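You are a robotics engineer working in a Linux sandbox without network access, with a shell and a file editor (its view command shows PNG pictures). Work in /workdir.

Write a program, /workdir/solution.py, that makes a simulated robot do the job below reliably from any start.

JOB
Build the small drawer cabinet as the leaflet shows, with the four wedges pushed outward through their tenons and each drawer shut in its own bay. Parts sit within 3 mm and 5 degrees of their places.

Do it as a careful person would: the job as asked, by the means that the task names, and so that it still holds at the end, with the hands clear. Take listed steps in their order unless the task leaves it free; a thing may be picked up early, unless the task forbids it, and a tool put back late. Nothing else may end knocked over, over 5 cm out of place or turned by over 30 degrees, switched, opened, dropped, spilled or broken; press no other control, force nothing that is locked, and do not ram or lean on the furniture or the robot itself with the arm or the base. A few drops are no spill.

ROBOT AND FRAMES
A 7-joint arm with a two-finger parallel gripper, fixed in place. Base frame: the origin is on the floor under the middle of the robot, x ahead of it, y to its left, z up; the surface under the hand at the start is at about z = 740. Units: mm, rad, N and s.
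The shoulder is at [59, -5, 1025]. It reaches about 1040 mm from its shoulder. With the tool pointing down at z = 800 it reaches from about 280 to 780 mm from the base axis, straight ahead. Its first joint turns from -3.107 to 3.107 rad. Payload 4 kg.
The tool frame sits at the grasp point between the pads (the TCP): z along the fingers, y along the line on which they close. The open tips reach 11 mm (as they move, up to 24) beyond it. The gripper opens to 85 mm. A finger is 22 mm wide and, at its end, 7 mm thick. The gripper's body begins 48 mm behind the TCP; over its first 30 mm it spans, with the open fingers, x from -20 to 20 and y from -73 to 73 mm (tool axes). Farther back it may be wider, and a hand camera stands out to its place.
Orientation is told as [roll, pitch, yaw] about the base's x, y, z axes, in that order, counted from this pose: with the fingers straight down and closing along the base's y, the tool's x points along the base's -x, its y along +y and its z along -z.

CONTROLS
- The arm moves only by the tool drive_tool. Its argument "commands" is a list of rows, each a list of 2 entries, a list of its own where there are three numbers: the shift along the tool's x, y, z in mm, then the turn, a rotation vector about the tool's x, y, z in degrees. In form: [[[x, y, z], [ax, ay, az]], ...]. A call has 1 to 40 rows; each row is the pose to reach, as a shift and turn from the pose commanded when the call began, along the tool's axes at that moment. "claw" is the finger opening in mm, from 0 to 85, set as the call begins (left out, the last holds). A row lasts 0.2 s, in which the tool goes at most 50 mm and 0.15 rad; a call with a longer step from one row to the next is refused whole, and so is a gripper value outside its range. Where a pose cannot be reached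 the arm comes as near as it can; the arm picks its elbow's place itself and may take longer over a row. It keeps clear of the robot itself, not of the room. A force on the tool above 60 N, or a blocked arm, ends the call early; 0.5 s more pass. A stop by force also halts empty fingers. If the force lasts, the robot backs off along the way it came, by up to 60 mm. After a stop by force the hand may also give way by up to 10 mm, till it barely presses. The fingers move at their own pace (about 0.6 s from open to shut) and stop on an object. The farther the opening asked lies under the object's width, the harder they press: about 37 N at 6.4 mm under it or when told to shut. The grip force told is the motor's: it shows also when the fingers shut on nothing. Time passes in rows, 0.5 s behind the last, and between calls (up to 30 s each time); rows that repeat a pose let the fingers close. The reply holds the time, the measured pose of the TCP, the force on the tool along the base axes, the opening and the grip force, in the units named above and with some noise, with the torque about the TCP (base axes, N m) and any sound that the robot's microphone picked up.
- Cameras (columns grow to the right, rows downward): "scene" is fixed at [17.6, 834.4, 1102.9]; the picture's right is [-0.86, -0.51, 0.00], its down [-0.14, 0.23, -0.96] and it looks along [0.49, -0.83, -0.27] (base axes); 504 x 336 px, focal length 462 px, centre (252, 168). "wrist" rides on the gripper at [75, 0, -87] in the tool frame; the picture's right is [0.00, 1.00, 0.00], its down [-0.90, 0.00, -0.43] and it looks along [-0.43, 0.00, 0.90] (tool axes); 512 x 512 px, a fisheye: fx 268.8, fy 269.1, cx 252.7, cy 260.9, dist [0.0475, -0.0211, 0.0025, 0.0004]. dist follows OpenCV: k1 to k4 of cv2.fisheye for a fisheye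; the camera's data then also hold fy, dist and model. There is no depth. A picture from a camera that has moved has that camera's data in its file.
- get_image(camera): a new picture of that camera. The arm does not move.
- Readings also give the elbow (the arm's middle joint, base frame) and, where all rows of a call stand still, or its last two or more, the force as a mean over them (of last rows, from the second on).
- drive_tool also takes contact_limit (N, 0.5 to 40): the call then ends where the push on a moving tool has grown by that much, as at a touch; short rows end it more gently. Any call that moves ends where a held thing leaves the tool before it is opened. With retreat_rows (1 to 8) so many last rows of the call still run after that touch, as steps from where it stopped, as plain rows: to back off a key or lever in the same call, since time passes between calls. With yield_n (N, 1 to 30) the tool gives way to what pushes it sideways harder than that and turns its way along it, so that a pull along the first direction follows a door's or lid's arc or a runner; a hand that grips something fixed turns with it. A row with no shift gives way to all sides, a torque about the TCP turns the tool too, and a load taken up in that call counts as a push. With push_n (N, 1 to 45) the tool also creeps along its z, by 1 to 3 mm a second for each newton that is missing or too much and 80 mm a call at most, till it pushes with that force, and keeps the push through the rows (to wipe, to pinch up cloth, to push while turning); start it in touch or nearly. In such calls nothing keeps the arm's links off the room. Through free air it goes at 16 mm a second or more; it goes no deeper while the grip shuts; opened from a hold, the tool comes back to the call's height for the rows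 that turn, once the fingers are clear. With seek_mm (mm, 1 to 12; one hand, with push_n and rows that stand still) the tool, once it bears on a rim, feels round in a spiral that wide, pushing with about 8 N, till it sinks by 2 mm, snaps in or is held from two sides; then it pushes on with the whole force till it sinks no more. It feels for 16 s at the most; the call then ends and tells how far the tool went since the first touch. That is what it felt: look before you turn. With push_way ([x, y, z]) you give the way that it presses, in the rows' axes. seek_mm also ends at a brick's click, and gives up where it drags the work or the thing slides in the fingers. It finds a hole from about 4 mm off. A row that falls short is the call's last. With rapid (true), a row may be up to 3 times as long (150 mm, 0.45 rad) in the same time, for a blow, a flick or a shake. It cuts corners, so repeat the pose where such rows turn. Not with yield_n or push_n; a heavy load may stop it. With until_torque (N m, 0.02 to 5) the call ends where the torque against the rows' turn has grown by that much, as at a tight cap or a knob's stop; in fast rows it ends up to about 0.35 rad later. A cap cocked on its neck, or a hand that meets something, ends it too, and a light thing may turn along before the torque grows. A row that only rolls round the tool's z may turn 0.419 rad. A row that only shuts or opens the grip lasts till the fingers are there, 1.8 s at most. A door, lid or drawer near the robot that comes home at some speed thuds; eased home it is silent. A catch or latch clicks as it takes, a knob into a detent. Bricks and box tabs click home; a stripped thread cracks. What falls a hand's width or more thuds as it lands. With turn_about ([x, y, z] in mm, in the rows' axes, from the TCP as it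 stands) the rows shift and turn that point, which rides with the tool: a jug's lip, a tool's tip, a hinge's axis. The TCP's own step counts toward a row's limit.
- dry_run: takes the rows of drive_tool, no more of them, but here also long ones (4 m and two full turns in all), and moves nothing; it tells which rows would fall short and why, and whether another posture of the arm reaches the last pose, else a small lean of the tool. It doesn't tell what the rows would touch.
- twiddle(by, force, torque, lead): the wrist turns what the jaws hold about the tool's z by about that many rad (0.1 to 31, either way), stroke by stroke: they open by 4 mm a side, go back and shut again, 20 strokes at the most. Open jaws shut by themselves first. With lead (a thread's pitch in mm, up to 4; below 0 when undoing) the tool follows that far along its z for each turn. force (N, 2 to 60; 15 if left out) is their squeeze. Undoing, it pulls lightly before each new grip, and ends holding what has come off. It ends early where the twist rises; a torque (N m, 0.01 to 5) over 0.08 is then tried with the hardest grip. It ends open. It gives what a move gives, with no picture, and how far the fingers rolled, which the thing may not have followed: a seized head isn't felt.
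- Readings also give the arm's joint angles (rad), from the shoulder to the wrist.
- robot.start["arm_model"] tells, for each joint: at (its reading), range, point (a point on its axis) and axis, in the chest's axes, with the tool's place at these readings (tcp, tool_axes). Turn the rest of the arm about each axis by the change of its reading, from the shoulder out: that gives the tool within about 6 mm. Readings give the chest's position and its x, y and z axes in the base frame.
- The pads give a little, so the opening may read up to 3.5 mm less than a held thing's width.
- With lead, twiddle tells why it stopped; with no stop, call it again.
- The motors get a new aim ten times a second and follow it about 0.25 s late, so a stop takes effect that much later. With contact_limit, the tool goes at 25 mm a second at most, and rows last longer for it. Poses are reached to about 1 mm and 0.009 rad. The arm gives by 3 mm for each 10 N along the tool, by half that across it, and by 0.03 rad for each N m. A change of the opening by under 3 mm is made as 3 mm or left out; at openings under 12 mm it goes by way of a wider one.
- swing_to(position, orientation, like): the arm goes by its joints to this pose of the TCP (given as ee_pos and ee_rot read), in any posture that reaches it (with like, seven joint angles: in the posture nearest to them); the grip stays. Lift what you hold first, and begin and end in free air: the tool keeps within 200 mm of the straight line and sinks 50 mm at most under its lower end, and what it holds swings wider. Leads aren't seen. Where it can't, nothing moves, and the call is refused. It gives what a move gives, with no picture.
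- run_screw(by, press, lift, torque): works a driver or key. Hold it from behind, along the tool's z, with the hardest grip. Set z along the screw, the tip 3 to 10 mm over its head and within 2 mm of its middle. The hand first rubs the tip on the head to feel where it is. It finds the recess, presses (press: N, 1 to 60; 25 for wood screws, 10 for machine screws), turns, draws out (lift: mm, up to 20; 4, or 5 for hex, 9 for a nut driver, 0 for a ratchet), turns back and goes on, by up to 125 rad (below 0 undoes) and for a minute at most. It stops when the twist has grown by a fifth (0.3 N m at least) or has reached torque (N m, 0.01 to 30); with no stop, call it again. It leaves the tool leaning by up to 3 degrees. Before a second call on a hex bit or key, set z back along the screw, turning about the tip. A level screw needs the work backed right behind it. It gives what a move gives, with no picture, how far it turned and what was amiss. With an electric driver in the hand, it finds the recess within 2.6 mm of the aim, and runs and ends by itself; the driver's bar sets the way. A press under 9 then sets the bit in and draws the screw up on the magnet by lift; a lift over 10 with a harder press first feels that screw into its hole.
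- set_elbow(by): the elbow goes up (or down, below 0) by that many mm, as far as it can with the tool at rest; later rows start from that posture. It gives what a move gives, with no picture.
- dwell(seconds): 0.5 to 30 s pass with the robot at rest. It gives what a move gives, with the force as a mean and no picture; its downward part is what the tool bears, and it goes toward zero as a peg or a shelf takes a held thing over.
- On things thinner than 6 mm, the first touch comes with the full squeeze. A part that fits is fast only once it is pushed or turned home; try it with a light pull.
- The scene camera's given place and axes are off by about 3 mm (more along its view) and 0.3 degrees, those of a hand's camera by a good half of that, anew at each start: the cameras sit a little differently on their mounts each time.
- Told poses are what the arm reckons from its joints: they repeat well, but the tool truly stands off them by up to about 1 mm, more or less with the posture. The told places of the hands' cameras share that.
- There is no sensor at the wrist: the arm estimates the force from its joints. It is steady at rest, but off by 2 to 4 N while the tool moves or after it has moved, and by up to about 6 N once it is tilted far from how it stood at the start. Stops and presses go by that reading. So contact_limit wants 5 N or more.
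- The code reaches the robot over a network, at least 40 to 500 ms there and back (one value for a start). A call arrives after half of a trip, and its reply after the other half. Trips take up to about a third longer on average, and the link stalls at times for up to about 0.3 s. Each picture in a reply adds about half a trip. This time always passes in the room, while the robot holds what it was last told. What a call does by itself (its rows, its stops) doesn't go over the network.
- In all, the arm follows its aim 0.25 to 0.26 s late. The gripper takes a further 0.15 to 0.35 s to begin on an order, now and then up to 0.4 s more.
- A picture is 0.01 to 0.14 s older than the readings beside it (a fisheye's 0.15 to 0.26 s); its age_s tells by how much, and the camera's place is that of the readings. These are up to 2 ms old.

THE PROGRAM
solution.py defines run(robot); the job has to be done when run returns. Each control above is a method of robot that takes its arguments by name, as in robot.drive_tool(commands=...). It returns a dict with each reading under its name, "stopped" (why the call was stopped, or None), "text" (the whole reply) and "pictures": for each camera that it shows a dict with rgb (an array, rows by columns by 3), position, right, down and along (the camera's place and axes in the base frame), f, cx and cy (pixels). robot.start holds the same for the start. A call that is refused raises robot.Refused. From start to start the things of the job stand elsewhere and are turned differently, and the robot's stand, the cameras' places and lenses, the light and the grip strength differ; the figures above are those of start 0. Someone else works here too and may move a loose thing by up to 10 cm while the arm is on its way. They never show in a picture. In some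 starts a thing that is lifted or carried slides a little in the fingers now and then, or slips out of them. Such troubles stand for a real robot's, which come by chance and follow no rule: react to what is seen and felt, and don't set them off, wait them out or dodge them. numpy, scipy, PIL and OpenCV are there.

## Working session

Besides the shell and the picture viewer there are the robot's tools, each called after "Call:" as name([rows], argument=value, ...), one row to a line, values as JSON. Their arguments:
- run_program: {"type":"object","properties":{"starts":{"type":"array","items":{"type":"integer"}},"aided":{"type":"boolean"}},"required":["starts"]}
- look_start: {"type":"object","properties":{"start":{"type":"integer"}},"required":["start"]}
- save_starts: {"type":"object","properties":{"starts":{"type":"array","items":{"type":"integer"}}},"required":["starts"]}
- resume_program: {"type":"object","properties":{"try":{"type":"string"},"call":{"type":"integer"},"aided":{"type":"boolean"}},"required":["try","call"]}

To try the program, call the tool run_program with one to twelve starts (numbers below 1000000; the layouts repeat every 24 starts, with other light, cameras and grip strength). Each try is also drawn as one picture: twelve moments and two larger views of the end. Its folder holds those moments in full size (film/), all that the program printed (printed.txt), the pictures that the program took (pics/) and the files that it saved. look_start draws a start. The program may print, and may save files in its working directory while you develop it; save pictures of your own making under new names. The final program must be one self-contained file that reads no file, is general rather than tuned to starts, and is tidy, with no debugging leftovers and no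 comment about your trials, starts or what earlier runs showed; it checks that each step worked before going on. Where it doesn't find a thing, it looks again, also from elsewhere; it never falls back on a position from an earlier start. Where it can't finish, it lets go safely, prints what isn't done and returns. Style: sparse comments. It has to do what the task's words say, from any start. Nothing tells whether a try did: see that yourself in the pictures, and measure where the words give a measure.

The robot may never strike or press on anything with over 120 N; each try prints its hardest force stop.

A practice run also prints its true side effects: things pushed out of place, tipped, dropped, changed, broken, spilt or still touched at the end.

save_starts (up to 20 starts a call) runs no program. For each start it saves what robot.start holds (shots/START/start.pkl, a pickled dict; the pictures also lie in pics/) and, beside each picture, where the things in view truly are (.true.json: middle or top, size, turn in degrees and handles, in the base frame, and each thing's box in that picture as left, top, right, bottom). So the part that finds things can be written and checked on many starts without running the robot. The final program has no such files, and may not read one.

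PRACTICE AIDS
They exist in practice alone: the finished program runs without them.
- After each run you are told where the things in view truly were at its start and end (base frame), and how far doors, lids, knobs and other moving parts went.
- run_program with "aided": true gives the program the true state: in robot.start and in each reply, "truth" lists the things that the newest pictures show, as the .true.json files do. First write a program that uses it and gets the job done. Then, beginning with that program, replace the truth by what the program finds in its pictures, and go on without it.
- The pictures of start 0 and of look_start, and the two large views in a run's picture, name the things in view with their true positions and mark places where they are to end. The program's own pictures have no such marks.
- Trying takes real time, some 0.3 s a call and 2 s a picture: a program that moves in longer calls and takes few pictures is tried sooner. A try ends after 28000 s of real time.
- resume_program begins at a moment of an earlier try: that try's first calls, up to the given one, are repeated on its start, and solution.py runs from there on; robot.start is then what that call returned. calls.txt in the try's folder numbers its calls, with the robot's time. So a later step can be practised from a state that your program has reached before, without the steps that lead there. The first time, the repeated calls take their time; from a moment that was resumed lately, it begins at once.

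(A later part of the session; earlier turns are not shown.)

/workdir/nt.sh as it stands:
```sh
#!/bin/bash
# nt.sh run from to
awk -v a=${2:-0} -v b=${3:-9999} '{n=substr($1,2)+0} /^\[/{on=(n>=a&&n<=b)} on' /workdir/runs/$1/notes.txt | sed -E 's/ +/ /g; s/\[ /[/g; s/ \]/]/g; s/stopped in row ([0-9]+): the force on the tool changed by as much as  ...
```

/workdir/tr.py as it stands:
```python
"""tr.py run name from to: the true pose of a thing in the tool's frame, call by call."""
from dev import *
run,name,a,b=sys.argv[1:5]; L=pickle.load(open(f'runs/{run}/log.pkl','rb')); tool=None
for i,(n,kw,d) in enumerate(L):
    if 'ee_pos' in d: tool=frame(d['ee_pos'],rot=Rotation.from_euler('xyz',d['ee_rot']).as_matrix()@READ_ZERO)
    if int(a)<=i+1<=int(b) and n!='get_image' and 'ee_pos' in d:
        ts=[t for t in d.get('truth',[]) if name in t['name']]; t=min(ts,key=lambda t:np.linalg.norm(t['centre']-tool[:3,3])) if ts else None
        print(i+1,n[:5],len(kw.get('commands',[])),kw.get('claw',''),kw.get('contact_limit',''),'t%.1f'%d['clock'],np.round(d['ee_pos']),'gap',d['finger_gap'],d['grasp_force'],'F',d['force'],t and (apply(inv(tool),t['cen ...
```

View /workdir/runs/023_start16/film.png

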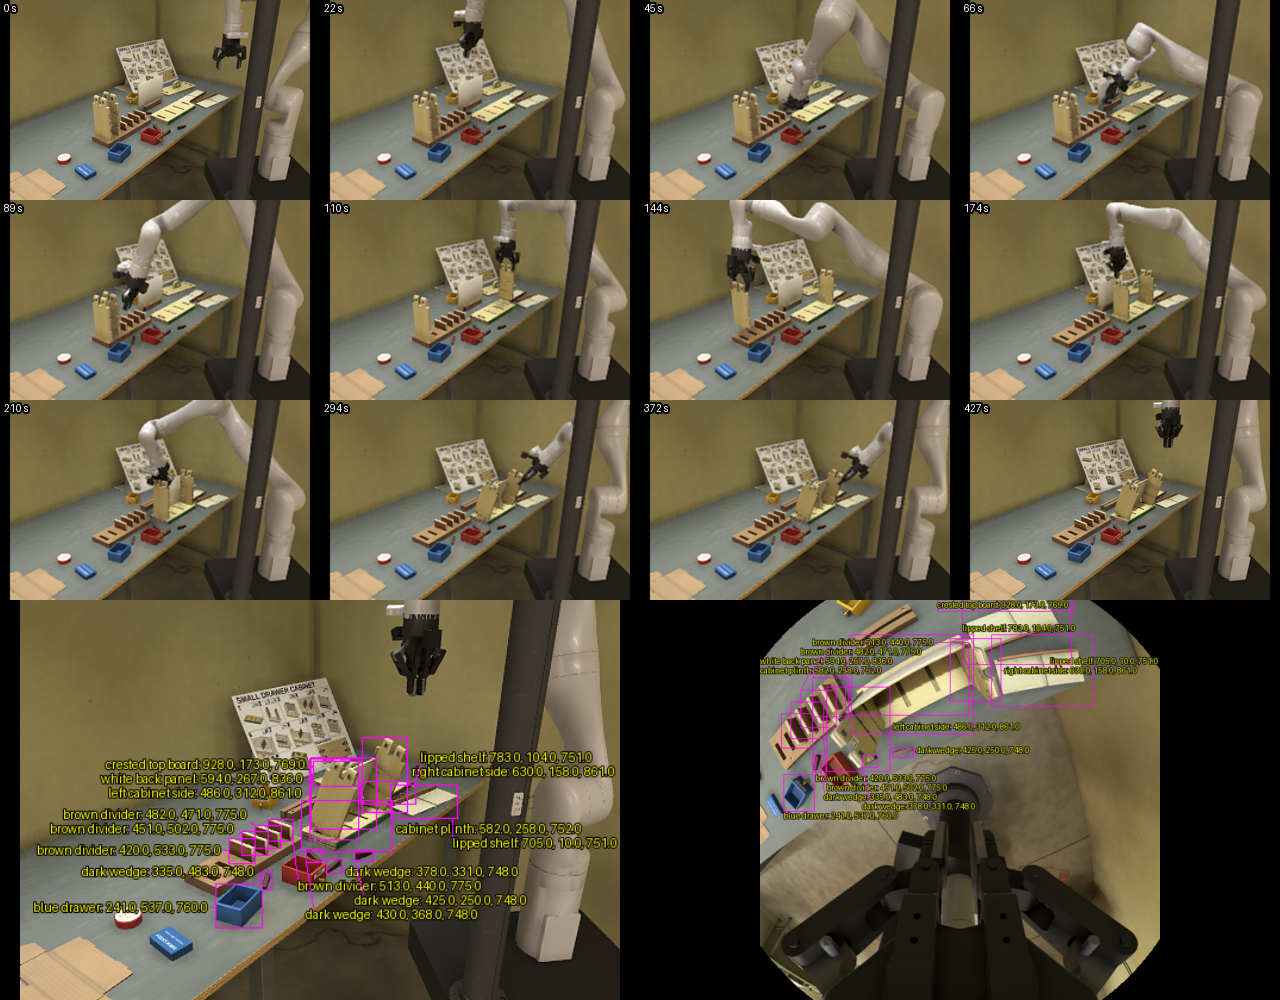

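```bash
cd /workdir && W=250 ./nt.sh 023_start18 38 50; echo ...; W=250 ./nt.sh 023_start18 280 330; ./r ev.py runs/023_start18
```

```text
[38 72] elbow 58 58 [-0.79 0.87 -0.84 2.16 3.07 0.07 -1.99] [-0.79 0.87 -0.84 2.16 3.07 0.07 -1.99] [0.16 0.08 0.11 -0.01 0.08 -0.09]
[39 74] elbow 58 58 [-0.79 0.87 -0.84 2.16 3.07 0.07 -1.99] [-0.79 0.87 -0.84 2.16 3.07 0.07 -1.99] [0.16 0.08 0.11 -0.01 0.08 -0.09]
[40 76] elbow 58 58 [-0.79 0.87 -0.84 2.16 3.07 0.07 -1.99] [-0.79 0.87 -0.84 2.16 3.07 0.07 -1.99] [0.16 0.08 0.11 -0.01 0.08 -0.09]
[41 79] elbow 58 58 [-0.79 0.87 -0.84 2.16 3.07 0.07 -1.99] [-0.79 0.87 -0.84 2.16 3.07 0.07 -1.99] [0.16 0.08 0.11 -0.01 0.08 -0.09]
[42 81] elbow 58 58 [-0.79 0.87 -0.84 2.16 3.07 0.07 -1.99] [-0.79 0.87 -0.84 2.16 3.07 0.07 -1.99] [0.16 0.08 0.11 -0.01 0.08 -0.09]
[43 84] elbow 58 58 [-0.79 0.87 -0.84 2.16 3.07 0.07 -1.99] [-0.79 0.87 -0.84 2.16 3.07 0.07 -1.99] [0.16 0.08 0.11 -0.01 0.08 -0.09]
[43 84] no view
[45 91] REFUSED it found no way there; nothing moved
[47 94] REFUSED it found no way there; nothing moved
...
[281 560] find wedge [(0.28, 0.19, 72), (0.26, 0.28, 72)]
[283 569] follow wedge 0.04 68 [-3.74 -2.6 0 0 0 1.33] true?
[283 569] find wedge []
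[284 572] elbow 40 0 [0.11 1.19 0.88 0.82 -1.17 1.37 -1.59] [-0.13 1.09 0.12 0.8 -0.46 1.14 -1.82] [0.16 -0.35 -0.29 0.1 0.02 -0.11]
[286 580] find wedge [(0.29, 0.3, 72), (0.27, 0.06, 72)]
[288 583] follow wedge 0.03 44 [7.57 6.85 0 0 0 -2.35] true?
[288 583] find wedge [(0.43, 0.17, 72), (0.33, 0.32, 84), (0.32, 0.13, 66)]
[290 586] find wedge [(0.3, 0.08, 72)]
[291 588] elbow 19 1 [-0.22 0.78 -0.61 1.07 0.72 1.2 2.15] [-0.01 0.71 -0.14 1.08 0.35 1.1 2.34] [0.01 -0.02 -0.23 -0.11 0.03 -0.06]
[293 590] follow wedge 0.03 72 [-0.13 -0.08 0 0 0 -0.87] true?
[293 590] find wedge []
[295 600] find wedge [(0.32, 0.13, 84), (0.3, 0.05, 84), (0.25, 0.03, 48)]
[295 600] TROUBLE the wedge is not where it was ['build', 'choose', 'inspect']
[297 603] locate wedge 4 [(0.09, 0.41, -0.0, 172, 199), (0.09, 0.46, -0.6, 172, 199), (0.0, 0.27, -0.2, 0, 187), (-0.18, 0.26, -0.5, 0, 187)]
[299 609] locate wedge 12 [(0.34, 0.52, -0.3, 172, 13), (0.27, 0.71, 0.4, 172, 85), (0.26, 0.42, -0.4, 172, 11), (0.26, 0.73, 0.0, 0, 24), (0.22, 0.46, 0.1, 0, 75)]
[303 621] locate wedge 0 []
[303 621] examine [] []
[305 624] locate wedge 8 [(0.27, 0.71, 0.4, 172, 85), (0.22, 0.46, 0.1, 0, 75), (0.16, 0.59, 0.5, 172, 87), (0.09, 0.41, -0.0, 172, 199), (0.09, 0.46, -0.6, 172, 199)]
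[308 632] elbow 29 8 [1.48 0.67 0.77 2.44 -0.66 -0.24 -0.38] [1.26 0.59 0.45 2.43 -1.07 -0.4 0.05] [-0.48 0.56 0.28 0 -0.01 -0.11]
[310 636] locate wedge 16 [(0.67, 0.56, 0.8, 172, 36), (0.65, 0.55, 0.8, 172, 36), (0.6, 0.48, 0.8, 172, 37), (0.31, 0.49, -0.4, 0, 24), (0.3, 0.6, -0.8, 90, 29)]
[310 636] examine [(0.67, 0.56, 0.8, [536.0, 245.0, 776.0, -172.0, -0.0, -43.0]), (0.65, 0.55, 0.8, [509.0, 217.0, 776.0, -172.0, -0.0, -42.0])] true?
[311 642] elbow 79 0 [1.22 0.81 1.23 1.74 -0.82 1.21 -0.41] [0.59 0.52 0.13 1.72 -0.09 0.91 -1.07] [0.08 0.39 0.13 0.2 -0.09 -0.12]
[313 647] overlook 0.56 1021 [0.2 0.47 0.03] err [0.3 0.7 0.] -0 t0
[313 647] fetch wedge [171.16 -22.07 36.49 -171.72 -0.29 2.15] [367 -145 13.33 -180 90 0.] [527.32 254.23 784.22 -0.74 1.14] 48
[314 652] elbow 47 0 [-1.05 0.59 -1.13 2.08 -0.02 0.31 0.94] [-0.3 0.32 -0.05 2.1 -1.12 0.64 1.95] [-0.08 -0.33 0.26 -0.18 -0.01 -0.14]
[316 658] follow wedge 0.56 64 [-3.22 -4.59 0.02 -0 0.02 -1.08] true?
[316 658] TROUBLE the wedge has moved ['build', 'choose', 'fetch', 'carry', 'take']
[317 663] elbow 243 3 [1.72 1.65 1.48 1.62 -0.57 0.88 -1.31] [1.16 1.06 0.21 1.59 1.05 1.16 -2.57] [-0.02 0.25 -0.07 -0.02 0.01 0.01]
[319 670] overlook 0.59 1021 [0.02 0.01 0.05] err [0.3 0.7 0.] -0 t0
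[319 670] fetch wedge [167.77 -17.65 37.12 -171.73 -0.46 3.21] [92 105 13.33 -180 90 0.] [527.85 259.62 784.81 -0.73 1.14] 48
[320 675] elbow 63 9 [-1.09 0.66 -1.22 2.07 0.27 0.32 0.66] [-0.72 0.39 -0.6 2.08 -0.86 0.47 1.73] [0.03 -0.26 -0.01 -0.05 -0.01 -0.08]
[322 681] follow wedge 0.57 64 [3.6 -0.7 -0.03 0 -0.01 -0.48] true?
[324 686] gripped wedge gap 0.0 off [0.18 -0.33 0.3 -0.27 -0.15 0.24] F [-0.4 -0.1 1.]
[326 688] TROUBLE the wedge could not be gripped ['build', 'choose', 'fetch', 'carry', 'take']
[330 699] locate wedge 48 [(0.85, 0.83, 0.7, 90, 29), (0.82, 0.74, 0.9, 0, 0), (0.8, 0.72, 0.9, 90, 5), (0.79, 0.71, 0.9, 0, 24), (0.79, 0.71, 0.9, 172, 38)]
023_start18
   12
   carries
   slide white back panel call 98 carry 3 +6  [0.  0.9 0.1] tilt 0>2
   slide dark wedge call 259 carry 11 +2  [ 2.1  0.9 -0.1] tilt 0>0
```

```bash
cd /workdir && W=250 ./nt.sh 023_start19 340 350; echo ...; W=250 ./nt.sh 023_start19 405 446; grep -h overlook runs/023_start19/notes.txt | cut -d' ' -f1-5 | tr '\n' ' '
```

```text
[342 798] overlook 0.55 1072 [-0.15 0.12 0.14] err [-0.7 0.3 0.] 0 t0
[342 798] seated wedge 0.75 0.78 50 [0.25 0.42 -0 -0.09 -0.07 0.04] [0.27 0.59 -0.21 -0.19 -0.09 0.17] err [0.2 -0.5 -0.8] 0 t0
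[342 798] CHECKPOINT 14 calls 341
[344 804] follow blue drawer 0.9 167 [-0.77 -0.62 0 0 0 -0.05] err [0.6 0 0.] 0 t0
[344 804] inspect blue drawer 0.9 0.38 err [0.6 0 0.] 0 t0
[344 804] fetch blue drawer [198.33 262.46 0 0 0 155.97] [-96.93 -124 0 0 0 120.] [712.44 599.8 774.16 0.37 0.96] 58
[345 809] elbow 17 1 [0.87 1.26 0.76 0.45 -0.78 1.2 0.18] [0.78 1.23 0.23 0.45 -0.24 1.13 0.06] [-0.15 -0.09 -0.18 0.01 0.03 0.12]
[345 809] no route [712.44 599.8 814.16 180 -55 21.04] [0.78 1.23 0.23 0.45 -0.24 1.13 0.06]
[347 820] TROUBLE the arm finds no way ['build', 'choose', 'fetch', 'carry', 'take', 'go']
[349 829] overlook 0.5 1163 [0 -0.42 -0.] err [-0.9 -0 0.] 0 t0
[350 833] elbow 16 0 [-0.44 0.46 -0.72 2.02 -0.67 0.41 1.52] [0.1 0.35 0.01 2.04 -1.11 0.66 1.91] [0.35 0.21 -0.1 -0.01 -0.01 0.15]
...
[406 988] held red drawer 0.74 0.75 132 [-0.14 1.32 -0.56 0.38 0.01 -0.01] [-0.13 1.67 -0.51 0.68 0.03 -0.01] nominal 
[406 988] cabinet 0.56 0.57 155 [-0.64 0.21 -0.36 -0.15] [-0.79 0.22 -0.27] err [-1.3 0.1 -0.4] 0 t0
[406 988] pushed True F [0.3 -2.8 -1.4] missing [0.52 1.42 -0.27] lean [0.15 0.01 0.08] 
[408 993] open
[409 995] elbow 78 47 [-0.31 0.89 -1.03 1.95 1.16 0.51 2.8] [-0.22 0.79 -0.84 1.95 0.91 0.37 3.] [0.05 0.18 0.21 -0.07 -0.08 0.1]
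[410 997] shut [0 -62.01 30.95 -1.57 -0.63] 26 -38.00674372385129
[414 1012] overlook 0.41 957 [-0.18 -0.24 0.13] err [-1.2 -0.5 0.] 1 t0
[414 1012] seated red drawer 0.57 0.85 47 [-0.32 -0.3 -0.44 0.28 -0.02 -0.11] [-0.47 1.14 0.26 0.07 -0.11 -0.03] 
[414 1012] CHECKPOINT 16 calls 413
[415 1016] elbow 43 7 [-0.54 0.7 -0.87 2.14 -0.6 0.12 1.59] [-0.22 0.54 -0.39 2.15 -1.36 0.4 2.29] [-0.07 -0.35 -0.35 -0.02 0.17 0.13]
[417 1020] follow yellow drawer 0.86 167 [0.66 0.01 0 0 0 0.03] 
[417 1020] inspect yellow drawer 0.86 0.34 
[417 1020] == yellow drawer [337.66 369.41 771.22 -2.34 -0.42] 74 0
[418 1022] elbow 35 10 [1.48 0.7 0.85 1.91 -0.7 0.85 0.66] [1.26 0.61 0.49 1.9 -0.42 0.73 0.4] [0.27 0.11 -0.07 -0.09 0.16 0.03]
[420 1029] follow yellow drawer 0.65 205 [-0.42 -0.42 0 0 0 -0.07] 
[422 1035] gripped yellow drawer gap 58.4 off [-0.16 0.43 -0.12 0.05 -0.01 -0.15] F [1 -0.7 -1.6]
[425 1044] held yellow drawer 0.75 0.77 205 [-0.13 2.14 -0.3 0.84 0.03 0.] [-0.12 2.42 -0.37 0.97 0.04 0.01] nominal 
[425 1044] cabinet 0.52 0.53 117 [-0.04 0.13 -0.13 -0.03] [-0.02 0.02 -0.2] err [-1.1 -0.3 -0.1] 1 t0
[427 1047] held yellow drawer 0.75 0.77 205 [-0.12 2.14 -0.29 0.86 -0.01 0.02] [-0.12 2.45 -0.36 1.05 0.01 0.03] nominal 
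[427 1047] cabinet 0.51 0.59 151 [-0.17 0.09 -0.3 -0.13] [0.76 -1.65 -1.25] err [-1.3 -0.3 -0.3] 0 t0
[428 1050] ready yellow drawer [0.06 -0.48 -0.26 -0.01 -0.13 -0.18] F [0.5 -0.6 -1.2]
[430 1052] held yellow drawer 0.67 0.67 205 [-0.16 1.18 -0.79 -0.42 -0.02 0.05] [-0.16 1.41 -0.87 -0.45 0 0.06] nominal 
[430 1052] cabinet 0.46 0.55 201 [0.01 0.08 -0.3 -0.16] [1.47 -2.54 -1.68] err [-1.1 -0.4 -0.3] 0 t0
[430 1052] pushed True F [0.9 -1.7 -2.2] missing [0.46 1.74 1.06] lean [-0.02 0.09 0.07] 
[432 1056] held yellow drawer 0.67 0.67 132 [-0.13 1.42 -0.29 0.35 0 -0.] [-0.1 1.88 -0.22 0.75 0 0.01] nominal 
[432 1056] cabinet 0.47 0.49 251 [0.02 0.48 -0.32 -0.21] [0.52 -0.48 -1.19] err [-0.9 -0.1 -0.3] 0 t0
[432 1056] pushed True F [0.4 -1.5 -0.4] missing [0.3 0.91 0.08] lean [0.03 -0 0.01] 
[434 1061] open
[435 1063] shut [0 -62.01 30.95 -1.57 -0.63] 26 -37.476730839876154
[439 1077] overlook 0.38 968 [-0.18 -0.13 -0.07] err [-1.4 -0.5 0.] 0 t0
[439 1077] TROUBLE the cabinet is not where it was ['build', 'secure', 'is_seated', 'overlook']
[440 1113] elbow 52 0 [-0.59 0.76 -0.91 2.04 0.08 0.14 0.91] [-0.02 0.54 -0.05 2.06 -1.38 0.55 2.22] [0.48 -0.05 -0.12 0.02 -0.09 -0.03]
[442 1115] overlook 0.48 1261 [0.17 0.59 -0.24] err [-0.7 -0.1 0.] 0 t0
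[444 1118] overlook 0.39 966 [-0.53 -0.9 0.15] err [-1.6 -0.6 0.] 0 t0
[444 1118] TROUBLE the cabinet is not where it was ['build', 'secure', 'is_seated', 'overlook']
[446 1151] overlook 0.49 1257 [-0.26 0.1 0.01] err [-0.9 0.2 0.] 0 t0
[40 96] overlook 0.87 294 [60 144] overlook 0.69 660 [82 202] overlook 0.65 864 [100 241] overlook 0.65 815 [119 282] overlook 0.62 817 [140 328] overlook 0.6 842 [163 395] overlook 0.48 525 [183 439] overlook 0.48 946 [202 485] overlook 0.51 1092 [222 529] overlook 0.44 706 [248 590] overlook 0.52 765 [275 650] overlook 0.55 841 [302 710] overlook 0.55 964 [342 798] overlook 0.55 1072 [349 829] overlook 0.5 1163 [388 941] overlook 0.46 833 [414 1012] overlook 0.41 957 [439 1077] overlook 0.38 968 [439 1077] TROUBLE the cabinet [442 1115] overlook 0.48 1261 [444 1118] overlook 0.39 966 [444 1118] TROUBLE the cabinet [446 1151] overlook 0.49 1257 [448 1155] overlook 0.38 966 [448 1155] TROUBLE the cabinet [450 1188] overlook 0.48 1259 [452 1191] overlook 0.38 962 [452 1191] TROUBLE the cabinet [454 1224] overlook 0.48 1258 [456 1227] overlook 0.39 966 [456 1227] TROUBLE the cabinet [458 1260] overlook 0.48 1258 [460 1264] overlook 0.39 966 [460 1264] TROUBLE the cabinet [462 1296] overlook 0.48 1258 [464 1300] overlook 0.37 965 [464 1300] TROUBLE the cabinet [466 1333] overlook 0.46 1258 [468 1336] overlook 0.38 965 [468 1336] TROUBLE the cabinet 
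```

```bash
cd /workdir && W=220 ./nt.sh 023_start18 16 56 | grep -v 'divider \[' | uniq -f 2 | cut -c1-200; W=220 ./nt.sh 023_start18 272 281; ./r - <<'E'
import pickle
L=pickle.load(open('runs/023_start18/log.pkl','rb'))
last=None
for i,(n,kw,d) in enumerate(L):
    if 'truth' in d:
        w=sorted(tuple(t['centre']) for t in d['truth'] if 'wedge' in t['name'])
        for x in w:
            if last is None: last=set()
            if not any(sum(abs(a-b) for a,b in zip(x,y))<6 for y in last): print(i,x); last.add(x)
E
```

```text
[16 25] find plinth [(0.88, 0.94, 1008), (0.73, 0.63, 984), (0.51, 0.44, 758)]
[18 29] follow plinth 0.94 336 [0.18 0.08 0.69 0 0 0.01] err [0.3 1 -0.5] -0 t0
[18 29] inspect plinth 0.94 0.18 err [0.3 1 -0.5] -0 t0
[18 29] height 739.480783372358
[18 29] find top [(0.8, 0.94, 781), (0.45, 0.35, 695), (0.38, 0.35, 755)]
[18 29] find shelf [(0.44, 0.77, 748), (0.32, 0.83, 821)]
[18 29] find blue drawer [(0.79, 0.75, 218)]
[18 29] find red drawer [(0.76, 0.7, 617)]
[18 29] find yellow drawer [(0.95, 0.74, 603)]
[18 29] find wedge [(0.77, 0.74, 123), (0.55, 0.62, 204), (0.55, 0.51, 192), (0.51, 0.47, 228), (0.48, 0.68, 144), (0.44, 0.53, 228)]
[19 37] elbow 58 8 [-0.79 0.87 -0.84 2.16 -0.03 -0.07 1.11] [-0.45 0.7 -0.33 2.17 1.34 -0.39 -0.37] [-0.2 -0.06 0.03 0.04 -0.01 -0.05]
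[22 44] elbow 24 9 [1.44 0.67 0.85 1.13 2.53 -1.17 -2.78] [1.31 0.61 0.55 1.13 2.75 -1.1 -2.91] [0.18 0.44 -0.25 -0.18 0.09 -0.01]
[25 49] elbow 29 7 [1.02 0.69 0.92 1.13 2.47 -1.19 -2.74] [0.84 0.61 0.51 1.13 2.77 -1.1 -2.91] [-0.23 0.53 0.12 -0.01 0.09 -0.18]
[28 52] elbow 27 8 [0.66 0.68 0.88 1.13 2.49 -1.18 -2.76] [0.5 0.61 0.52 1.13 2.77 -1.1 -2.92] [-0.34 0 0.13 0.11 -0.08 0.04]
[30 54] find shelf [(0.63, 0.81, 537), (0.62, 0.86, 544), (0.35, 0.4, 546), (0.34, 0.43, 548)]
[30 54] left side [-117 0 24 0 0 0.] err [-1.2 0.1 0.5] 0 t0
[30 54] right side [-67 0 24 0 0 0.] err [-0.7 -0.1 0.5] 0 t0
[30 54] back [295 73 6 0 0 0.] err [-0.4 1.5 -0.5] 0 t0
[30 54] plinth [300.52 -19.39 0 0 0 0.62] err [0.3 1 0.] -0 t0
[30 54] top [561.04 119.18 0 0 0 1.06] err [-0.2 2.7 0.] 0 t0
[30 54] blue drawer [-79.56 -148.93 0 0 0 23.85] err [-0.4 -0.4 0.] 1 t0
[30 54] red drawer [-208.88 -79.99 0 0 0 39.35] 
[30 54] yellow drawer [155.13 179.24 0 0 0 -157.22] 
[30 54] wedge [76.58 -137.35 0 0 0 22.] err [0.3 1.2 0.] 1 t0
[30 54] wedge [417.12 -112.66 0 0 0 61.26] err [0.3 0.7 0.] -1 t0
[30 54] wedge [221.75 -174.78 0 0 0 47.07] err [-0.1 2.3 0.] 0 t0
[30 54] wedge [541.11 -70.55 0 0 0 92.93] true?
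[30 54] shelf [577.26 -138.63 0 0 0 -0.15] err [1.6 0.4 0.5] 0 t0
[30 54] shelf [611.53 -30 0 0 0 2.32] err [1.5 1.3 0.5] 1 t0
[31 57] elbow 27 10 [0.45 0.68 0.89 1.13 2.48 -1.18 -2.75] [0.31 0.62 0.58 1.13 2.72 -1.11 -2.88] [-0.06 -0.11 0.03 0.22 0 -0.01]
[33 61] follow plinth 0.85 336 [0.36 -0.54 0 0 0 -0.05] err [0.2 0.4 0.] -0 t0
[33 61] follow wedge 0.83 72 [-0.27 0.09 0 0 0 1.53] err [0 0.7 0.] 1 t0
[33 61] inspect plinth 0.85 0.18 err [0.2 0.4 0.] -0 t0
[33 61] CHECKPOINT 0 calls 32
[34 66] elbow 75 58 [-0.84 0.92 -0.94 2.16 2.26 0.12 -1.15] [-0.79 0.87 -0.84 2.16 3.07 0.07 -1.99] [0.22 -0.06 0.04 -0.01 0.08 -0.09]
[35 67] elbow 58 58 [-0.79 0.87 -0.84 2.16 3.07 0.07 -1.99] [-0.79 0.87 -0.84 2.16 3.07 0.07 -1.99] [0.16 0.08 0.11 -0.01 0.08 -0.09]
[43 84] no view
[45 91] REFUSED it found no way there; nothing moved
[51 118] follow right side 0.61 211 [-0.01 0.34 -0.03 0.06 0.17 -0.01] err [-0.3 -0.1 0.5] 0 t0
[51 118] follow blue drawer 0.8 218 [-0.01 0.6 0 0 0 -0.36] err [-0.3 0.2 0.] 1 t0
[51 118] == right side [382.8 428.61 936.4 2.36 0.] 80 0
[53 120] follow right side 0.69 265 [-0.47 0.08 -0.02 0.03 -0.06 0.78] err [-0.7 0.3 0.5] 1 t0
[53 120] follow red drawer 0.9 218 [-0.6 -1.64 0 0 0 0.77] 
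[55 125] gripped right side gap 65.9 off [-0.26 0.58 0.09 0.32 0 0.13] F [-1 -0.7 0.1]
[272 542] held wedge 0.41 0.43 34 [0.02 -0.7 -0 0 -0 0.] [0.01 -0.96 -0 0 -0 0.] err [-0.4 0.8 -1.4] -0 t0 nominal err [0.1 0.3 -1.4] -0 t0
[272 542] cabinet 0.6 0.61 231 [0.7 -0.36 -0.04 -0.2] [0.8 0.26 -0.55] err [0.9 0.2 -0.] -0 t0
[272 542] pushed True F [-1.8 0.1 0.3] missing [0.79 -0.19 0.55] lean [-0.03 0.01 -0.01] err [-0.4 0.8 -1.4] -0 t0
[276 550] overlook 0.59 797 [-0.28 -0.85 -0.12] err [-0.2 0.5 0.] -0 t0
[276 550] seated wedge 0.81 0.85 53 [-0.25 0.6 0.01 -0.11 0.05 -0.08] [-0.25 0.82 -0.17 -0.25 0.06 -0.27] err [-0.8 1.4 -0.8] -0 t0
[276 550] CHECKPOINT 11 calls 273
[278 553] follow wedge 0.02 72 [0.09 1.18 0 0 0 0.6] true?
[278 553] find wedge []
[279 556] elbow 41 7 [-0.83 0.97 -0.66 1.78 -0.5 0.08 1.48] [-0.59 0.86 -0.27 1.79 -1.44 0.34 2.27] [0.59 0.21 0.18 0.08 0.21 0.01]
[281 560] find wedge [(0.28, 0.19, 72), (0.26, 0.28, 72)]
0 (387.0, 229.0, 748.0)
0 (464.0, 99.0, 748.0)
0 (646.0, 7.0, 748.0)
3 (732.0, 289.0, 748.0)
257 (463.0, 99.0, 808.0)
258 (691.0, 123.0, 970.0)
260 (691.0, 123.0, 947.0)
261 (691.0, 122.0, 936.0)
268 (705.0, 109.0, 937.0)
270 (717.0, 98.0, 936.0)
```

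```bash
cd /workdir && W=230 ./nt.sh 023_start21 150 200; ./r tr.py 023_start21 'brown divider' 162 197
```

```text
[150 301] ready lower shelf [0.14 0.38 -0.51 0.25 -0.18 -0.16] F [-1.4 -0.3 -0.3]
[152 304] held shelf 0.77 0.74 123 [-0.46 -0.02 -1.48 -0.03 0.61 0.05] [0.1 0.01 0.83 -0.01 2.97 0.05] err [-0.4 -0.8 -1.5] 0 t0 nominal err [-0.2 -1.1 -0.] 0 t0
[152 304] cabinet 0.55 0.55 280 [0.14 0.36 -0.5 0.01] [0.16 0.39 0.03] err [-0.4 -0.6 -0.5] -0 t0
[152 304] pushed True F [-2.8 -1.1 -2.3] missing [-0.2 -0.13 0.51] lean [-0.08 0.29 0.11] err [-0.4 -0.8 -1.5] 0 t0
[154 308] held shelf 0.68 0.75 106 [0.4 0.04 0.16 0.01 -0.09 0.03] [-0.52 0.04 -1.33 0 2.42 -0.] err [-0.1 -0.8 0.8] 0 t0 nominal err [-0.4 -0.5 0.6] 0 t0
[154 308] cabinet 0.69 0.71 110 [-0.18 0.45 -0.01 0.16] [-0.17 0.29 0.33] err [-0.6 -0.3 -0.] 0 t0
[154 308] pushed True F [0.6 -2.4 -2.5] missing [-0.58 0.72 0.22] lean [-0.06 0.24 0.1] err [-0.4 -0.5 -0.7] 0 t0
[158 316] overlook 0.58 841 [0.35 0.54 0.08] err [-0.1 -0.6 0.] 0 t0
[158 316] seated lower shelf 0.78 0.79 192 [0.07 -0.06 -0.58 0.51 -0.07 -0.02] [0.08 0.17 -0.83 0.69 -0.13 -0.05] err [-0.4 0.2 0.5] 0 t0
[158 316] CHECKPOINT 6 calls 157
[159 321] elbow 76 2 [-0.83 0.78 -1.14 2.04 0.62 0.26 0.36] [-0.25 0.46 -0.2 2.06 -1.2 0.52 2.04] [-0.26 -0.11 0.03 -0.02 0.08 0.03]
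[161 326] follow divider 0.81 56 [-0.36 -0.85 -0 0.01 -0.05 0.03] err [-1.8 -0.7 -0.5] -0 t0
[161 326] follow yellow drawer 0.79 228 [-0.51 -0.94 0 0 0 0.23] 
[161 326] follow wedge 0.7 84 [-0.46 -0.97 0 0 0 -0.21] err [-0 -0.4 0.] -0 t0
[161 326] == lower divider [561.36 417.41 793.49 0.79 0.] 22 180
[162 328] elbow 49 2 [1.16 0.97 0.89 1.29 -0.75 1.22 -0.07] [0.85 0.84 0.21 1.27 -0.18 1.05 -0.45] [0.07 -0.24 -0.7 0 0.09 -0.01]
[164 331] follow divider 0.79 80 [-0.2 0.43 -0.02 -0.03 0.03 -0.14] err [-1.6 -0.3 -0.5] -0 t0
[164 331] follow wedge 0.69 72 [-0.02 -1.24 0 0 0 0.38] err [0.3 0.7 0.] 0 t0
[166 336] gripped divider gap 9.2 off [-0 0.31 -0.24 -0.1 0.02 0.07] F [-1.1 -0.8 0.5]
[170 350] held divider 0.41 0.41 86 [0.11 -0.24 -0 -0 0.02 -0.02] [0.11 -0.83 -0 -0 0.02 -0.01] err [1.2 1.5 11.5] 0 t22 nominal err [1.1 1.2 11.5] 0 t22
[170 350] cabinet 0.56 0.56 662 [0.18 -0.09 -0.27 -0.16] [0.18 -0.09 -0.18] err [-0.1 -0.8 -0.3] -0 t0
[172 352] held divider 0.38 0.39 81 [0.13 0.08 -0 -0 0.04 0.] [0.14 0.78 -0 -0 0.04 -0.] err [0.4 1 11.5] -0 t22 nominal err [0.6 1 11.5] -0 t22
[172 352] cabinet 0.52 0.52 621 [-0.23 -0.01 -0.3 -0.05] [-0.23 0.02 -0.08] err [-0.3 -0.4 -0.3] -0 t0
[173 354] ready lower divider [1.38 -0.32 -1.67 0.04 -0 0.16] F [-3.8 -4.7 4.9]
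[174 356] stop touch row 8 off 21.0 0.4 [-3.3 -2.7 0.7] [-0.04 1.08 -1.08 1.11 0.91 1.41 3.03]
[175 356] held divider 0.4 0.42 88 [0 0.11 0 -0 0.03 0.02] [0.01 0.78 0 -0 0.04 0.02] err [0 0.9 9.9] -0 t18 nominal err [0.1 1 9.9] -0 t18
[175 356] cabinet 0.55 0.55 594 [0.15 1 0.05 -0.04] [0.13 1.04 -0.05] err [0.7 0 0.] -0 t0
[175 356] pushed False F [-3.3 -2.7 0.7] missing [-0.34 2.82 -20.57] lean [0.06 -0.06 -0.] err [0 0.9 9.9] -0 t18
[175 356] MISS True
[178 360] elbow 78 72 [-0.05 1.06 -1.09 1.12 0.89 1.42 3.03] [-0.04 1.04 -1.05 1.12 0.86 1.4 3.05] [-0.07 -0.12 0.24 -0.24 -0 0.16]
[180 362] held divider 0.4 0.39 86 [0.01 -0.15 0 0 0.02 0.02] [0.01 0.17 -0 0 0.03 0.02] err [1 0.2 9.8] -0 t18 nominal err [0.9 0.1 9.8] -0 t18
[180 362] cabinet 0.57 0.57 667 [-0.08 0.49 -0.23 -0.01] [-0.09 0.5 -0.01] err [0.1 -0.2 -0.2] 0 t0
[182 364] held divider 0.4 0.4 86 [0.01 0.01 0 -0 0.03 0.02] [0.01 0.66 0 -0 0.03 0.02] err [0.7 1.2 9.5] -0 t18 nominal err [0.7 1.2 9.5] -0 t18
[182 364] cabinet 0.37 0.5 606 [-0.19 -0.11 0.32 -0.06] [-0.39 2.17 0.07] err [-0.4 -0.5 0.3] -0 t0
[183 365] ready lower divider [-0 0.36 0.85 0.03 -0.06 0.13] F [-1.7 -2 -1.5]
[184 368] stop touch row 7 off 20.7 0.5 [-2.4 -2.4 -0.4] [-0.03 1.06 -1.03 1.11 0.87 1.38 3.05]
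[185 368] held divider 0.4 0.41 86 [-0 -0.02 0 -0 0.03 0.02] [0.01 0.82 0 -0 0.03 0.02] err [0.8 0.5 10.1] -0 t17 nominal err [0.7 0.5 10.1] -0 t17
[185 368] cabinet 0.55 0.55 598 [-0.08 0.96 0.08 -0.01] [-0.1 1.01 -0.01] err [0.5 0.1 0.1] 0 t0
[185 368] pushed False F [-2.4 -2.4 -0.4] missing [0.01 2.5 -20.72] lean [0.08 -0.02 0.02] err [0.8 0.5 10.1] -0 t17
[185 368] MISS True
[188 372] elbow 71 71 [-0.04 1.04 -1.04 1.13 0.85 1.4 3.05] [-0.04 1.04 -1.04 1.13 0.85 1.4 3.05] [0.38 0.14 0.34 -0.08 -0.11 0.01]
[190 373] held divider 0.41 0.4 86 [0.02 -0.18 -0 0 0.02 0.02] [0.02 0.38 0 0 0.02 0.02] err [0.4 1.4 10.3] -0 t18 nominal err [0.3 1.2 10.3] -0 t18
[190 373] cabinet 0.58 0.58 666 [-0.17 0.7 -0.07 -0.05] [-0.18 0.71 -0.05] err [0.2 0 -0.1] -0 t0
[192 375] held divider 0.4 0.4 86 [0 -0.1 0 -0 0.03 0.02] [0 0.07 0 -0 0.03 0.02] err [0.2 1.1 10.1] -0 t18 nominal err [0.1 1 10.1] -0 t18
[192 375] cabinet 0.33 0.47 601 [0.04 -0.32 0.33 -0.19] [-0.31 2.18 0.07] err [-0.3 -0.9 0.3] -0 t0
[192 375] MISS False
[195 379] elbow 70 70 [-0.04 1.04 -1.04 1.12 0.85 1.4 3.06] [-0.04 1.04 -1.04 1.12 0.85 1.4 3.06] [-0.4 -0.55 0.7 -0.09 -0.11 0.03]
[198 392] overlook 0.36 1030 [-0.61 -0.29 0.23] err [-0.8 -0.4 0.] 0 t0
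[198 392] TROUBLE the cabinet is not where it was ['build', 'put_in', 'overlook']
[200 426] held divider 0.4 0.4 86 [-0.06 -0.08 0 0 0.01 0.01] [-0.06 -0.19 0 0 0.01 0.01] err [0.5 -0.2 9.5] 0 t18 nominal err [0.4 -0.1 9.5] 0 t18
[200 426] follow yellow drawer 0.86 167 [-0.08 1.55 0 0 0 -0.17] 
[200 426] follow wedge 0.79 65 [-0.44 -0.89 0 0 0 0.7] err [-1.1 0 0.] -0 t0
162 set_e 0   t328.4 [490. 394. 838.] gap 14.0 0.1 F [-0.4, -0.5, 0.1] ([59.3, 0.1, 63.4], [549.0, 404.0, 775.0], -45.0, 0) 
163 drive 11 22.0  t331.3 [561. 417. 838.] gap 22.0 0.1 F [-0.7, -1.4, 2.3] ([-18.0, 0.4, 62.8], [549.0, 404.0, 775.0], -45.0, 0) 
165 drive 11  12.0 t334.5 [562. 418. 794.] gap 22.0 0.0 F [-1.1, -0.9, 0.4] ([-18.7, 0.6, 18.7], [549.0, 404.0, 775.0], -45.0, 0) 
166 drive 1 0.0  t335.9 [562. 418. 794.] gap 9.2 30.2 F [-1.1, -0.8, 0.5] ([-18.7, 0.6, 18.8], [549.0, 404.0, 775.0], -45.0, 0) 
167 drive 9   t338.3 [562. 418. 854.] gap 8.8 29.7 F [0.4, -1.8, -2.4] ([-17.8, -0.6, 31.0], [549.0, 406.0, 823.0], -45.0, 22) 
168 drive 40   t348.3 [594. 210. 943.] gap 8.8 30.6 F [-1.1, 0.0, -0.1] ([-18.4, -0.1, 31.4], [607.0, 223.0, 912.0], 135.0, 22) 
169 drive 4   t349.7 [615. 219. 885.] gap 8.8 30.3 F [0.2, 0.6, 0.8] ([-17.6, -0.3, 30.8], [628.0, 231.0, 854.0], 135.0, 22) 
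171 drive 4   t351.6 [621. 224. 878.] gap 8.8 29.9 F [-3.2, -4.2, 3.6] ([-18.5, -0.1, 31.0], [634.0, 237.0, 847.0], 135.0, 22) 
173 drive 4   t353.5 [621. 224. 878.] gap 8.8 29.8 F [-3.8, -4.7, 4.9] ([-18.0, -0.1, 31.1], [634.0, 237.0, 847.0], 135.0, 22) 
174 drive 13  12.0 t355.8 [621. 224. 874.] gap 9.2 29.6 F [-3.3, -2.7, 0.7] ([-18.7, -0.7, 29.3], [635.0, 237.0, 845.0], 135.0, 18) stopped in row 8: the force on the tool 
176 drive 4   t357.7 [621. 226. 877.] gap 9.2 30.1 F [-0.3, -2.6, -2.0] ([-19.1, -0.3, 29.7], [635.0, 239.0, 847.0], 135.0, 18) 
177 drive 4   t359.1 [615. 218. 885.] gap 9.2 29.1 F [0.6, 1.4, -1.2] ([-18.8, 0.3, 29.7], [628.0, 232.0, 855.0], 135.0, 18) 
178 set_e 0   t360.1 [615. 218. 885.] gap 9.2 29.6 F [-1.0, -1.1, 0.0] ([-18.7, 0.3, 29.6], [628.0, 232.0, 855.0], 135.0, 18) 
179 drive 4   t361.6 [615. 218. 885.] gap 9.2 30.2 F [-1.1, -1.0, -0.1] ([-18.7, 0.3, 29.6], [628.0, 232.0, 855.0], 135.0, 18) 
181 drive 4   t363.5 [622. 226. 876.] gap 9.2 29.7 F [-1.6, -2.0, -1.7] ([-18.3, -0.7, 28.8], [635.0, 238.0, 847.0], 135.0, 18) 
183 drive 4   t365.4 [622. 226. 876.] gap 9.2 30.0 F [-1.7, -2.0, -1.5] ([-18.9, -0.1, 29.2], [635.0, 239.0, 847.0], 135.0, 18) 
184 drive 13  12.0 t367.5 [621. 225. 874.] gap 9.2 29.9 F [-2.4, -2.4, -0.4] ([-18.5, 0.0, 29.7], [634.0, 238.0, 845.0], 135.0, 17) stopped in row 7: the force on the tool 
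186 drive 4   t369.4 [621. 225. 876.] gap 9.2 29.8 F [-1.7, -1.1, -1.7] ([-18.9, -0.4, 29.7], [635.0, 238.0, 846.0], 135.0, 18) 
187 drive 4   t370.8 [614. 218. 885.] gap 9.2 29.8 F [-0.7, 0.0, -0.1] ([-18.7, -0.8, 29.9], [628.0, 231.0, 855.0], 135.0, 18) 
188 set_e 0   t371.7 [614. 218. 885.] gap 9.2 30.1 F [-0.7, -0.1, -0.1] ([-18.6, -0.7, 29.7], [628.0, 231.0, 855.0], 135.0, 18) 
189 drive 4   t373.2 [614. 218. 885.] gap 9.2 29.3 F [-0.7, -0.1, -0.2] ([-18.6, -0.7, 29.7], [628.0, 231.0, 855.0], 135.0, 18) 
191 drive 4   t375.1 [622. 225. 876.] gap 9.2 30.3 F [-1.1, -1.2, -1.5] ([-18.7, -0.8, 29.5], [636.0, 238.0, 846.0], 135.0, 18) 
193 drive 4   t377.1 [622. 226. 878.] gap 9.2 30.2 F [-1.2, -3.0, -1.1] ([-19.2, -0.2, 29.5], [636.0, 239.0, 848.0], 135.0, 18) 
194 drive 4   t378.5 [616. 219. 886.] gap 9.2 29.4 F [0.1, 0.8, -0.7] ([-18.6, -0.0, 28.6], [629.0, 232.0, 857.0], 135.0, 18) 
195 set_e 0   t379.4 [616. 219. 885.] gap 9.2 29.7 F [0.2, 0.9, -0.7] ([-18.6, -0.0, 29.3], [629.0, 232.0, 856.0], 135.0, 18) 
196 drive 40   t388.6 [616. 219. 901.] gap 9.2 29.4 F [0.0, -0.8, 0.4] ([-18.2, -0.4, 28.8], [607.0, 235.0, 872.0], -150.0, 18) 
197 drive 15   t392.2 [ 632.  232. 1014.] gap 9.2 30.4 F [0.9, -2.7, 0.0] ([-18.1, 0.1, 29.3], [648.0, 254.0, 993.0], 143.0, 2) 
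```

```bash
cd /workdir && W=230 ./nt.sh 023_start22 355 402; ./r - <<'E'
import pickle,numpy as np
np.set_printoptions(precision=2,suppress=True,linewidth=200)
L=pickle.load(open('runs/023_start22/log.pkl','rb'))
for i in range(360,402):
    n,kw,d=L[i]
    if 'ee_pos' in d: print(i,n[:6],len(kw.get('commands',[])),np.round(d['ee_pos']),np.round(np.degrees(d['ee_rot'])),np.array(d['joint angles']),d.get('stopped'))
E
```

```text
[356 704] held wedge 0.58 0.58 34 [-0.13 -0.56 0 -0 0.01 0.01] [-0.11 -0.65 0 -0 0 0.] err [0.5 0.3 -0.6] -1 t0 nominal err [0.2 0.7 -0.6] -1 t0
[356 704] cabinet 0.44 0.44 275 [-2.07 -0.08 -0.03 0.01] [-2.3 -0.33 -0.11] err [-0 1.4 -0.] 0 t0
[356 704] pushed True F [-1.7 -2.5 -0.2] missing [-1.45 -0.14 -0.23] lean [-0.1 -0.06 0.02] err [0.5 0.3 -0.6] -1 t0
[359 710] elbow 18 0 [0.16 0.59 -0.67 1.33 0.36 1.35 1.54] [0.52 0.5 -0.03 1.35 0.02 1.29 1.81] [-0.47 0.12 -0.2 0.12 0 -0.03]
[361 714] overlook 0.54 1079 [-0.6 0.26 -0.07] err [1.3 0.6 0.] 0 t0
[361 714] seated wedge 0.64 0.66 50 [0.17 -0.09 0.06 -0.1 -0.02 0.19] [0.23 -0.23 -0.08 -0.22 -0.06 0.42] err [0.6 0.7 -0.8] -3 t0
[361 714] CHECKPOINT 14 calls 360
[363 717] follow blue drawer 0.76 167 [-0.54 -0.45 0 0 0 -0.16] err [-0.2 0.5 0.] -0 t0
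[363 717] inspect blue drawer 0.76 0.3 err [-0.2 0.5 0.] -0 t0
[363 717] == blue drawer [270.5 299.26 771.22 -2.95 -0.42] 74 0
[364 726] stop None off 86.6 25.9 [-0.6 -1.9 -0.7] [1.71 0.37 0.85 2.19 -0.46 0.42 -3.06]
[364 726] no route [270.5 299.26 816.22 -180 24 -169.3] [1.71 0.37 0.85 2.19 -0.46 0.42 -3.06]
[367 742] stop None off 13.7 14.5 [-0.9 -1.4 -0.4] [1.74 0.47 0.73 2.41 -0.85 0.09 -2.98]
[367 742] TROUBLE the arm finds no way ['build', 'take', 'go']
[368 744] stop None off 366.0 27.6 [-0.9 -1.5 -0.4] [1.74 0.47 0.73 2.41 -0.84 0.09 -2.98]
[369 744] stop None off 362.0 3.2 [-0.9 -1.5 -0.4] [1.74 0.47 0.73 2.41 -0.84 0.09 -2.98]
[370 746] stop None off 317.9 156.5 [-0.9 -1.6 -0.4] [1.74 0.47 0.73 2.41 -0.84 0.09 -2.98]
[372 749] overlook 0.54 1123 [-0.42 0.21 0.06] err [1.1 1 0.] 0 t0
[374 753] follow blue drawer 0.77 167 [0.11 -0.03 0 0 0 0.09] err [-0.3 0.3 0.] -0 t0
[374 753] inspect blue drawer 0.77 0.35 err [-0.2 0.3 0.] -0 t0
[374 753] == blue drawer [270.51 299.1 771.22 -2.95 -0.42] 74 0
[375 756] elbow 24 0 [1.46 0.67 0.72 1.89 -0.6 0.81 -2.13] [1.01 0.59 0.04 1.86 -0.04 0.69 -2.65] [-0.45 -0.54 -0.6 0.09 -0.13 0.19]
[376 759] stop None off 16.6 14.4 [0.1 -1.7 0.4] [1.72 0.45 0.73 2.42 -0.77 0.1 -3.04]
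[376 759] no route [270.51 299.1 816.22 -180 24 -169.22] [1.72 0.45 0.73 2.42 -0.77 0.1 -3.04]
[377 760] stop None off 307.3 150.7 [0.1 -2.1 0.4] [1.73 0.45 0.74 2.41 -0.76 0.11 -3.04]
[378 762] stop None off 298.1 150.6 [0.1 -2.1 0.4] [1.73 0.45 0.74 2.41 -0.76 0.11 -3.04]
[379 763] stop None off 336.7 150.6 [0.1 -2.1 0.3] [1.73 0.45 0.74 2.41 -0.76 0.11 -3.04]
[380 764] stop None off 17.1 14.5 [0.1 -2.1 0.3] [1.73 0.45 0.74 2.41 -0.76 0.11 -3.04]
[380 764] TROUBLE the arm finds no way ['build', 'take', 'go']
[381 765] stop None off 362.7 27.8 [0.1 -2.2 0.3] [1.73 0.45 0.74 2.41 -0.76 0.11 -3.04]
[382 766] stop None off 358.7 2.7 [0.1 -2.1 0.3] [1.73 0.45 0.74 2.41 -0.76 0.11 -3.04]
[383 768] stop None off 313.1 156.2 [0.1 -2.2 0.3] [1.73 0.45 0.74 2.41 -0.76 0.11 -3.04]
[385 771] overlook 0.55 1120 [-0.4 -0.1 0.03] err [0.7 1.2 0.] 0 t0
[386 773] elbow 15 8 [0.9 0.38 1.01 1.46 -0.63 1.31 -2.05] [0.78 0.33 0.81 1.46 -0.54 1.26 -2.13] [-0.25 -0.11 0.71 -0.12 -0.2 -0.12]
[388 776] follow blue drawer 0.78 167 [-0.19 -0.02 0 0 0 0.01] err [-0.3 0.5 0.] -0 t0
[388 776] inspect blue drawer 0.78 0.35 err [-0.3 0.5 0.] -0 t0
[388 776] == blue drawer [270.46 299.28 771.22 -2.95 -0.42] 74 0
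[389 780] stop None off 15.7 16.3 [-0.4 -1.2 -1.1] [1.73 0.46 0.76 2.41 -0.97 0.13 -2.8]
[389 780] no route [270.46 299.28 816.22 -180 24 -169.2] [1.73 0.46 0.76 2.41 -0.97 0.13 -2.8]
[393 801] follow blue drawer 0.74 205 [-0.34 -0.33 0 0 0 0.13] err [-0.7 0.8 0.] -0 t0
[394 803] stop None off 28.6 0.2 [-3.4 -1.5 -0.5] [1.9 1.98 2.37 2.39 -1.53 2.05 -2.67]
[396 805] TROUBLE the blue drawer could not be gripped ['build', 'take']
[397 809] stop None off 265.2 113.1 [-1.4 -2.9 -0.1] [1.83 1.77 2.42 2.12 -1.29 2.05 -3.06]
[398 811] stop None off 258.4 112.7 [-1 -0.4 0.6] [1.83 1.76 2.42 2.12 -1.28 2.05 -3.06]
[399 814] stop None off 292.8 112.7 [-1 -0.4 0.5] [1.83 1.76 2.42 2.12 -1.28 2.05 -3.06]
[400 814] REFUSED 479.3900588753482 is not a number from -400 to 400
[400 814] TROUBLE 479.3900588753482 is not a number from -400 to 400 ['recover', 'seek', '<genexpr>', 'nearby', 'watch', 'reach', 'raise_elbow', 'call', 'call', '_answer']
[401 816] stop None off 261.4 112.1 [-0.4 -0.3 0.3] [1.82 1.75 2.42 2.11 -1.28 2.05 -3.06]
[402 818] stop None off 254.1 111.6 [-1.1 -1.2 0.8] [1.82 1.75 2.42 2.11 -1.27 2.05 -3.06]
361 drive_ 9 [258. 257. 824.] [   0.    0. -128.] [ 0.59  0.46 -0.41  2.21  0.37  0.53 -0.38] None
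363 drive_ 35 [298. 338. 889.] [  0. -19.  36.] [ 1.71  0.37  0.85  2.19 -0.46  0.42 -3.06] None
364 drive_ 31 [ 314.  360. 1131.] [   0.    0. -125.] [ 1.19  0.3   0.35  1.23 -0.1   1.62  0.1 ] None
365 swing_ 0 [ 314.  360. 1130.] [   0.   -0. -125.] [ 0.96  0.3   0.02  1.22 -0.    1.61  0.01] None
366 drive_ 34 [268. 301. 829.] [ -0. -22.  25.] [ 1.74  0.47  0.73  2.41 -0.85  0.09 -2.98] None
367 drive_ 14 [268. 301. 830.] [ -0. -22.  25.] [ 1.74  0.47  0.73  2.41 -0.84  0.09 -2.98] None
368 drive_ 14 [268. 301. 830.] [ -0. -22.  25.] [ 1.74  0.47  0.73  2.41 -0.84  0.09 -2.98] None
369 drive_ 36 [268. 301. 830.] [ -0. -22.  25.] [ 1.74  0.47  0.73  2.41 -0.84  0.09 -2.98] None
370 drive_ 13 [ 540.  175. 1093.] [ -0. -20.  53.] [ 0.9   0.37  1.    1.47 -0.62  1.3  -2.06] None
372 drive_ 13 [300. 361. 823.] [-0. -0. 82.] [ 1.46  0.67  0.72  1.89 -0.6   0.81 -2.13] None
374 set_el 0 [301. 362. 824.] [-0. -0. 82.] [ 1.01  0.59  0.04  1.86 -0.04  0.69 -2.65] None
375 drive_ 16 [267. 296. 832.] [  0. -21.  25.] [ 1.72  0.45  0.73  2.42 -0.77  0.1  -3.04] None
376 drive_ 32 [268. 296. 833.] [  0. -21.  25.] [ 1.73  0.45  0.74  2.41 -0.76  0.11 -3.04] None
377 drive_ 32 [268. 296. 833.] [  0. -21.  25.] [ 1.73  0.45  0.74  2.41 -0.76  0.11 -3.04] None
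378 drive_ 32 [268. 296. 833.] [  0. -21.  25.] [ 1.73  0.45  0.74  2.41 -0.76  0.11 -3.04] None
379 drive_ 6 [268. 296. 833.] [  0. -21.  25.] [ 1.73  0.45  0.74  2.41 -0.76  0.11 -3.04] None
380 drive_ 14 [268. 296. 833.] [  0. -21.  25.] [ 1.73  0.45  0.74  2.41 -0.76  0.11 -3.04] None
381 drive_ 14 [268. 296. 833.] [  0. -21.  25.] [ 1.73  0.45  0.74  2.41 -0.76  0.11 -3.04] None
382 drive_ 35 [268. 296. 833.] [  0. -21.  25.] [ 1.73  0.45  0.74  2.41 -0.76  0.11 -3.04] None
383 drive_ 13 [ 541.  178. 1092.] [  0. -20.  53.] [ 0.9   0.38  1.01  1.46 -0.63  1.31 -2.05] None
385 set_el 0 [ 541.  178. 1093.] [  0. -20.  53.] [ 0.78  0.33  0.81  1.46 -0.54  1.26 -2.13] None
386 drive_ 13 [300. 362. 822.] [ 0.  0. 83.] [ 1.33  0.63  0.52  1.87 -0.44  0.76 -2.27] None
388 drive_ 16 [268. 298. 832.] [  0. -21.  27.] [ 1.73  0.46  0.76  2.41 -0.97  0.13 -2.8 ] None
389 drive_ 32 [ 312.  361. 1130.] [   0.    0. -125.] [ 1.16  0.3   0.3   1.23 -0.09  1.62  0.09] None
390 swing_ 0 [ 312.  361. 1130.] [   0.    0. -125.] [ 0.98  0.3   0.03  1.23 -0.01  1.61  0.01] None
391 drive_ 34 [270. 300. 816.] [  0. -24.  11.] [ 1.88  1.94  2.41  2.38 -1.48  2.05 -2.64] None
393 drive_ 11 [270. 300. 800.] [  0. -24.  11.] [ 1.9   1.98  2.37  2.39 -1.53  2.05 -2.67] None
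394 drive_ 1 [270. 300. 800.] [  0. -24.  11.] [ 1.9   1.98  2.37  2.39 -1.53  2.05 -2.67] None
395 drive_ 4 [270. 299. 816.] [  0. -24.  11.] [ 1.89  1.93  2.4   2.38 -1.48  2.04 -2.63] None
396 drive_ 22 [278. 309. 872.] [  0. -20. -13.] [ 1.83  1.77  2.42  2.12 -1.29  2.05 -3.06] None
397 drive_ 19 [278. 308. 874.] [  0. -20. -14.] [ 1.83  1.76  2.42  2.12 -1.28  2.05 -3.06] None
398 drive_ 19 [278. 308. 874.] [  0. -20. -14.] [ 1.83  1.76  2.42  2.12 -1.28  2.05 -3.06] None
400 drive_ 19 [279. 307. 876.] [  0. -19. -14.] [ 1.82  1.75  2.42  2.11 -1.28  2.05 -3.06] None
401 drive_ 19 [279. 306. 878.] [  0. -19. -15.] [ 1.82  1.75  2.42  2.11 -1.27  2.05 -3.06] None
```

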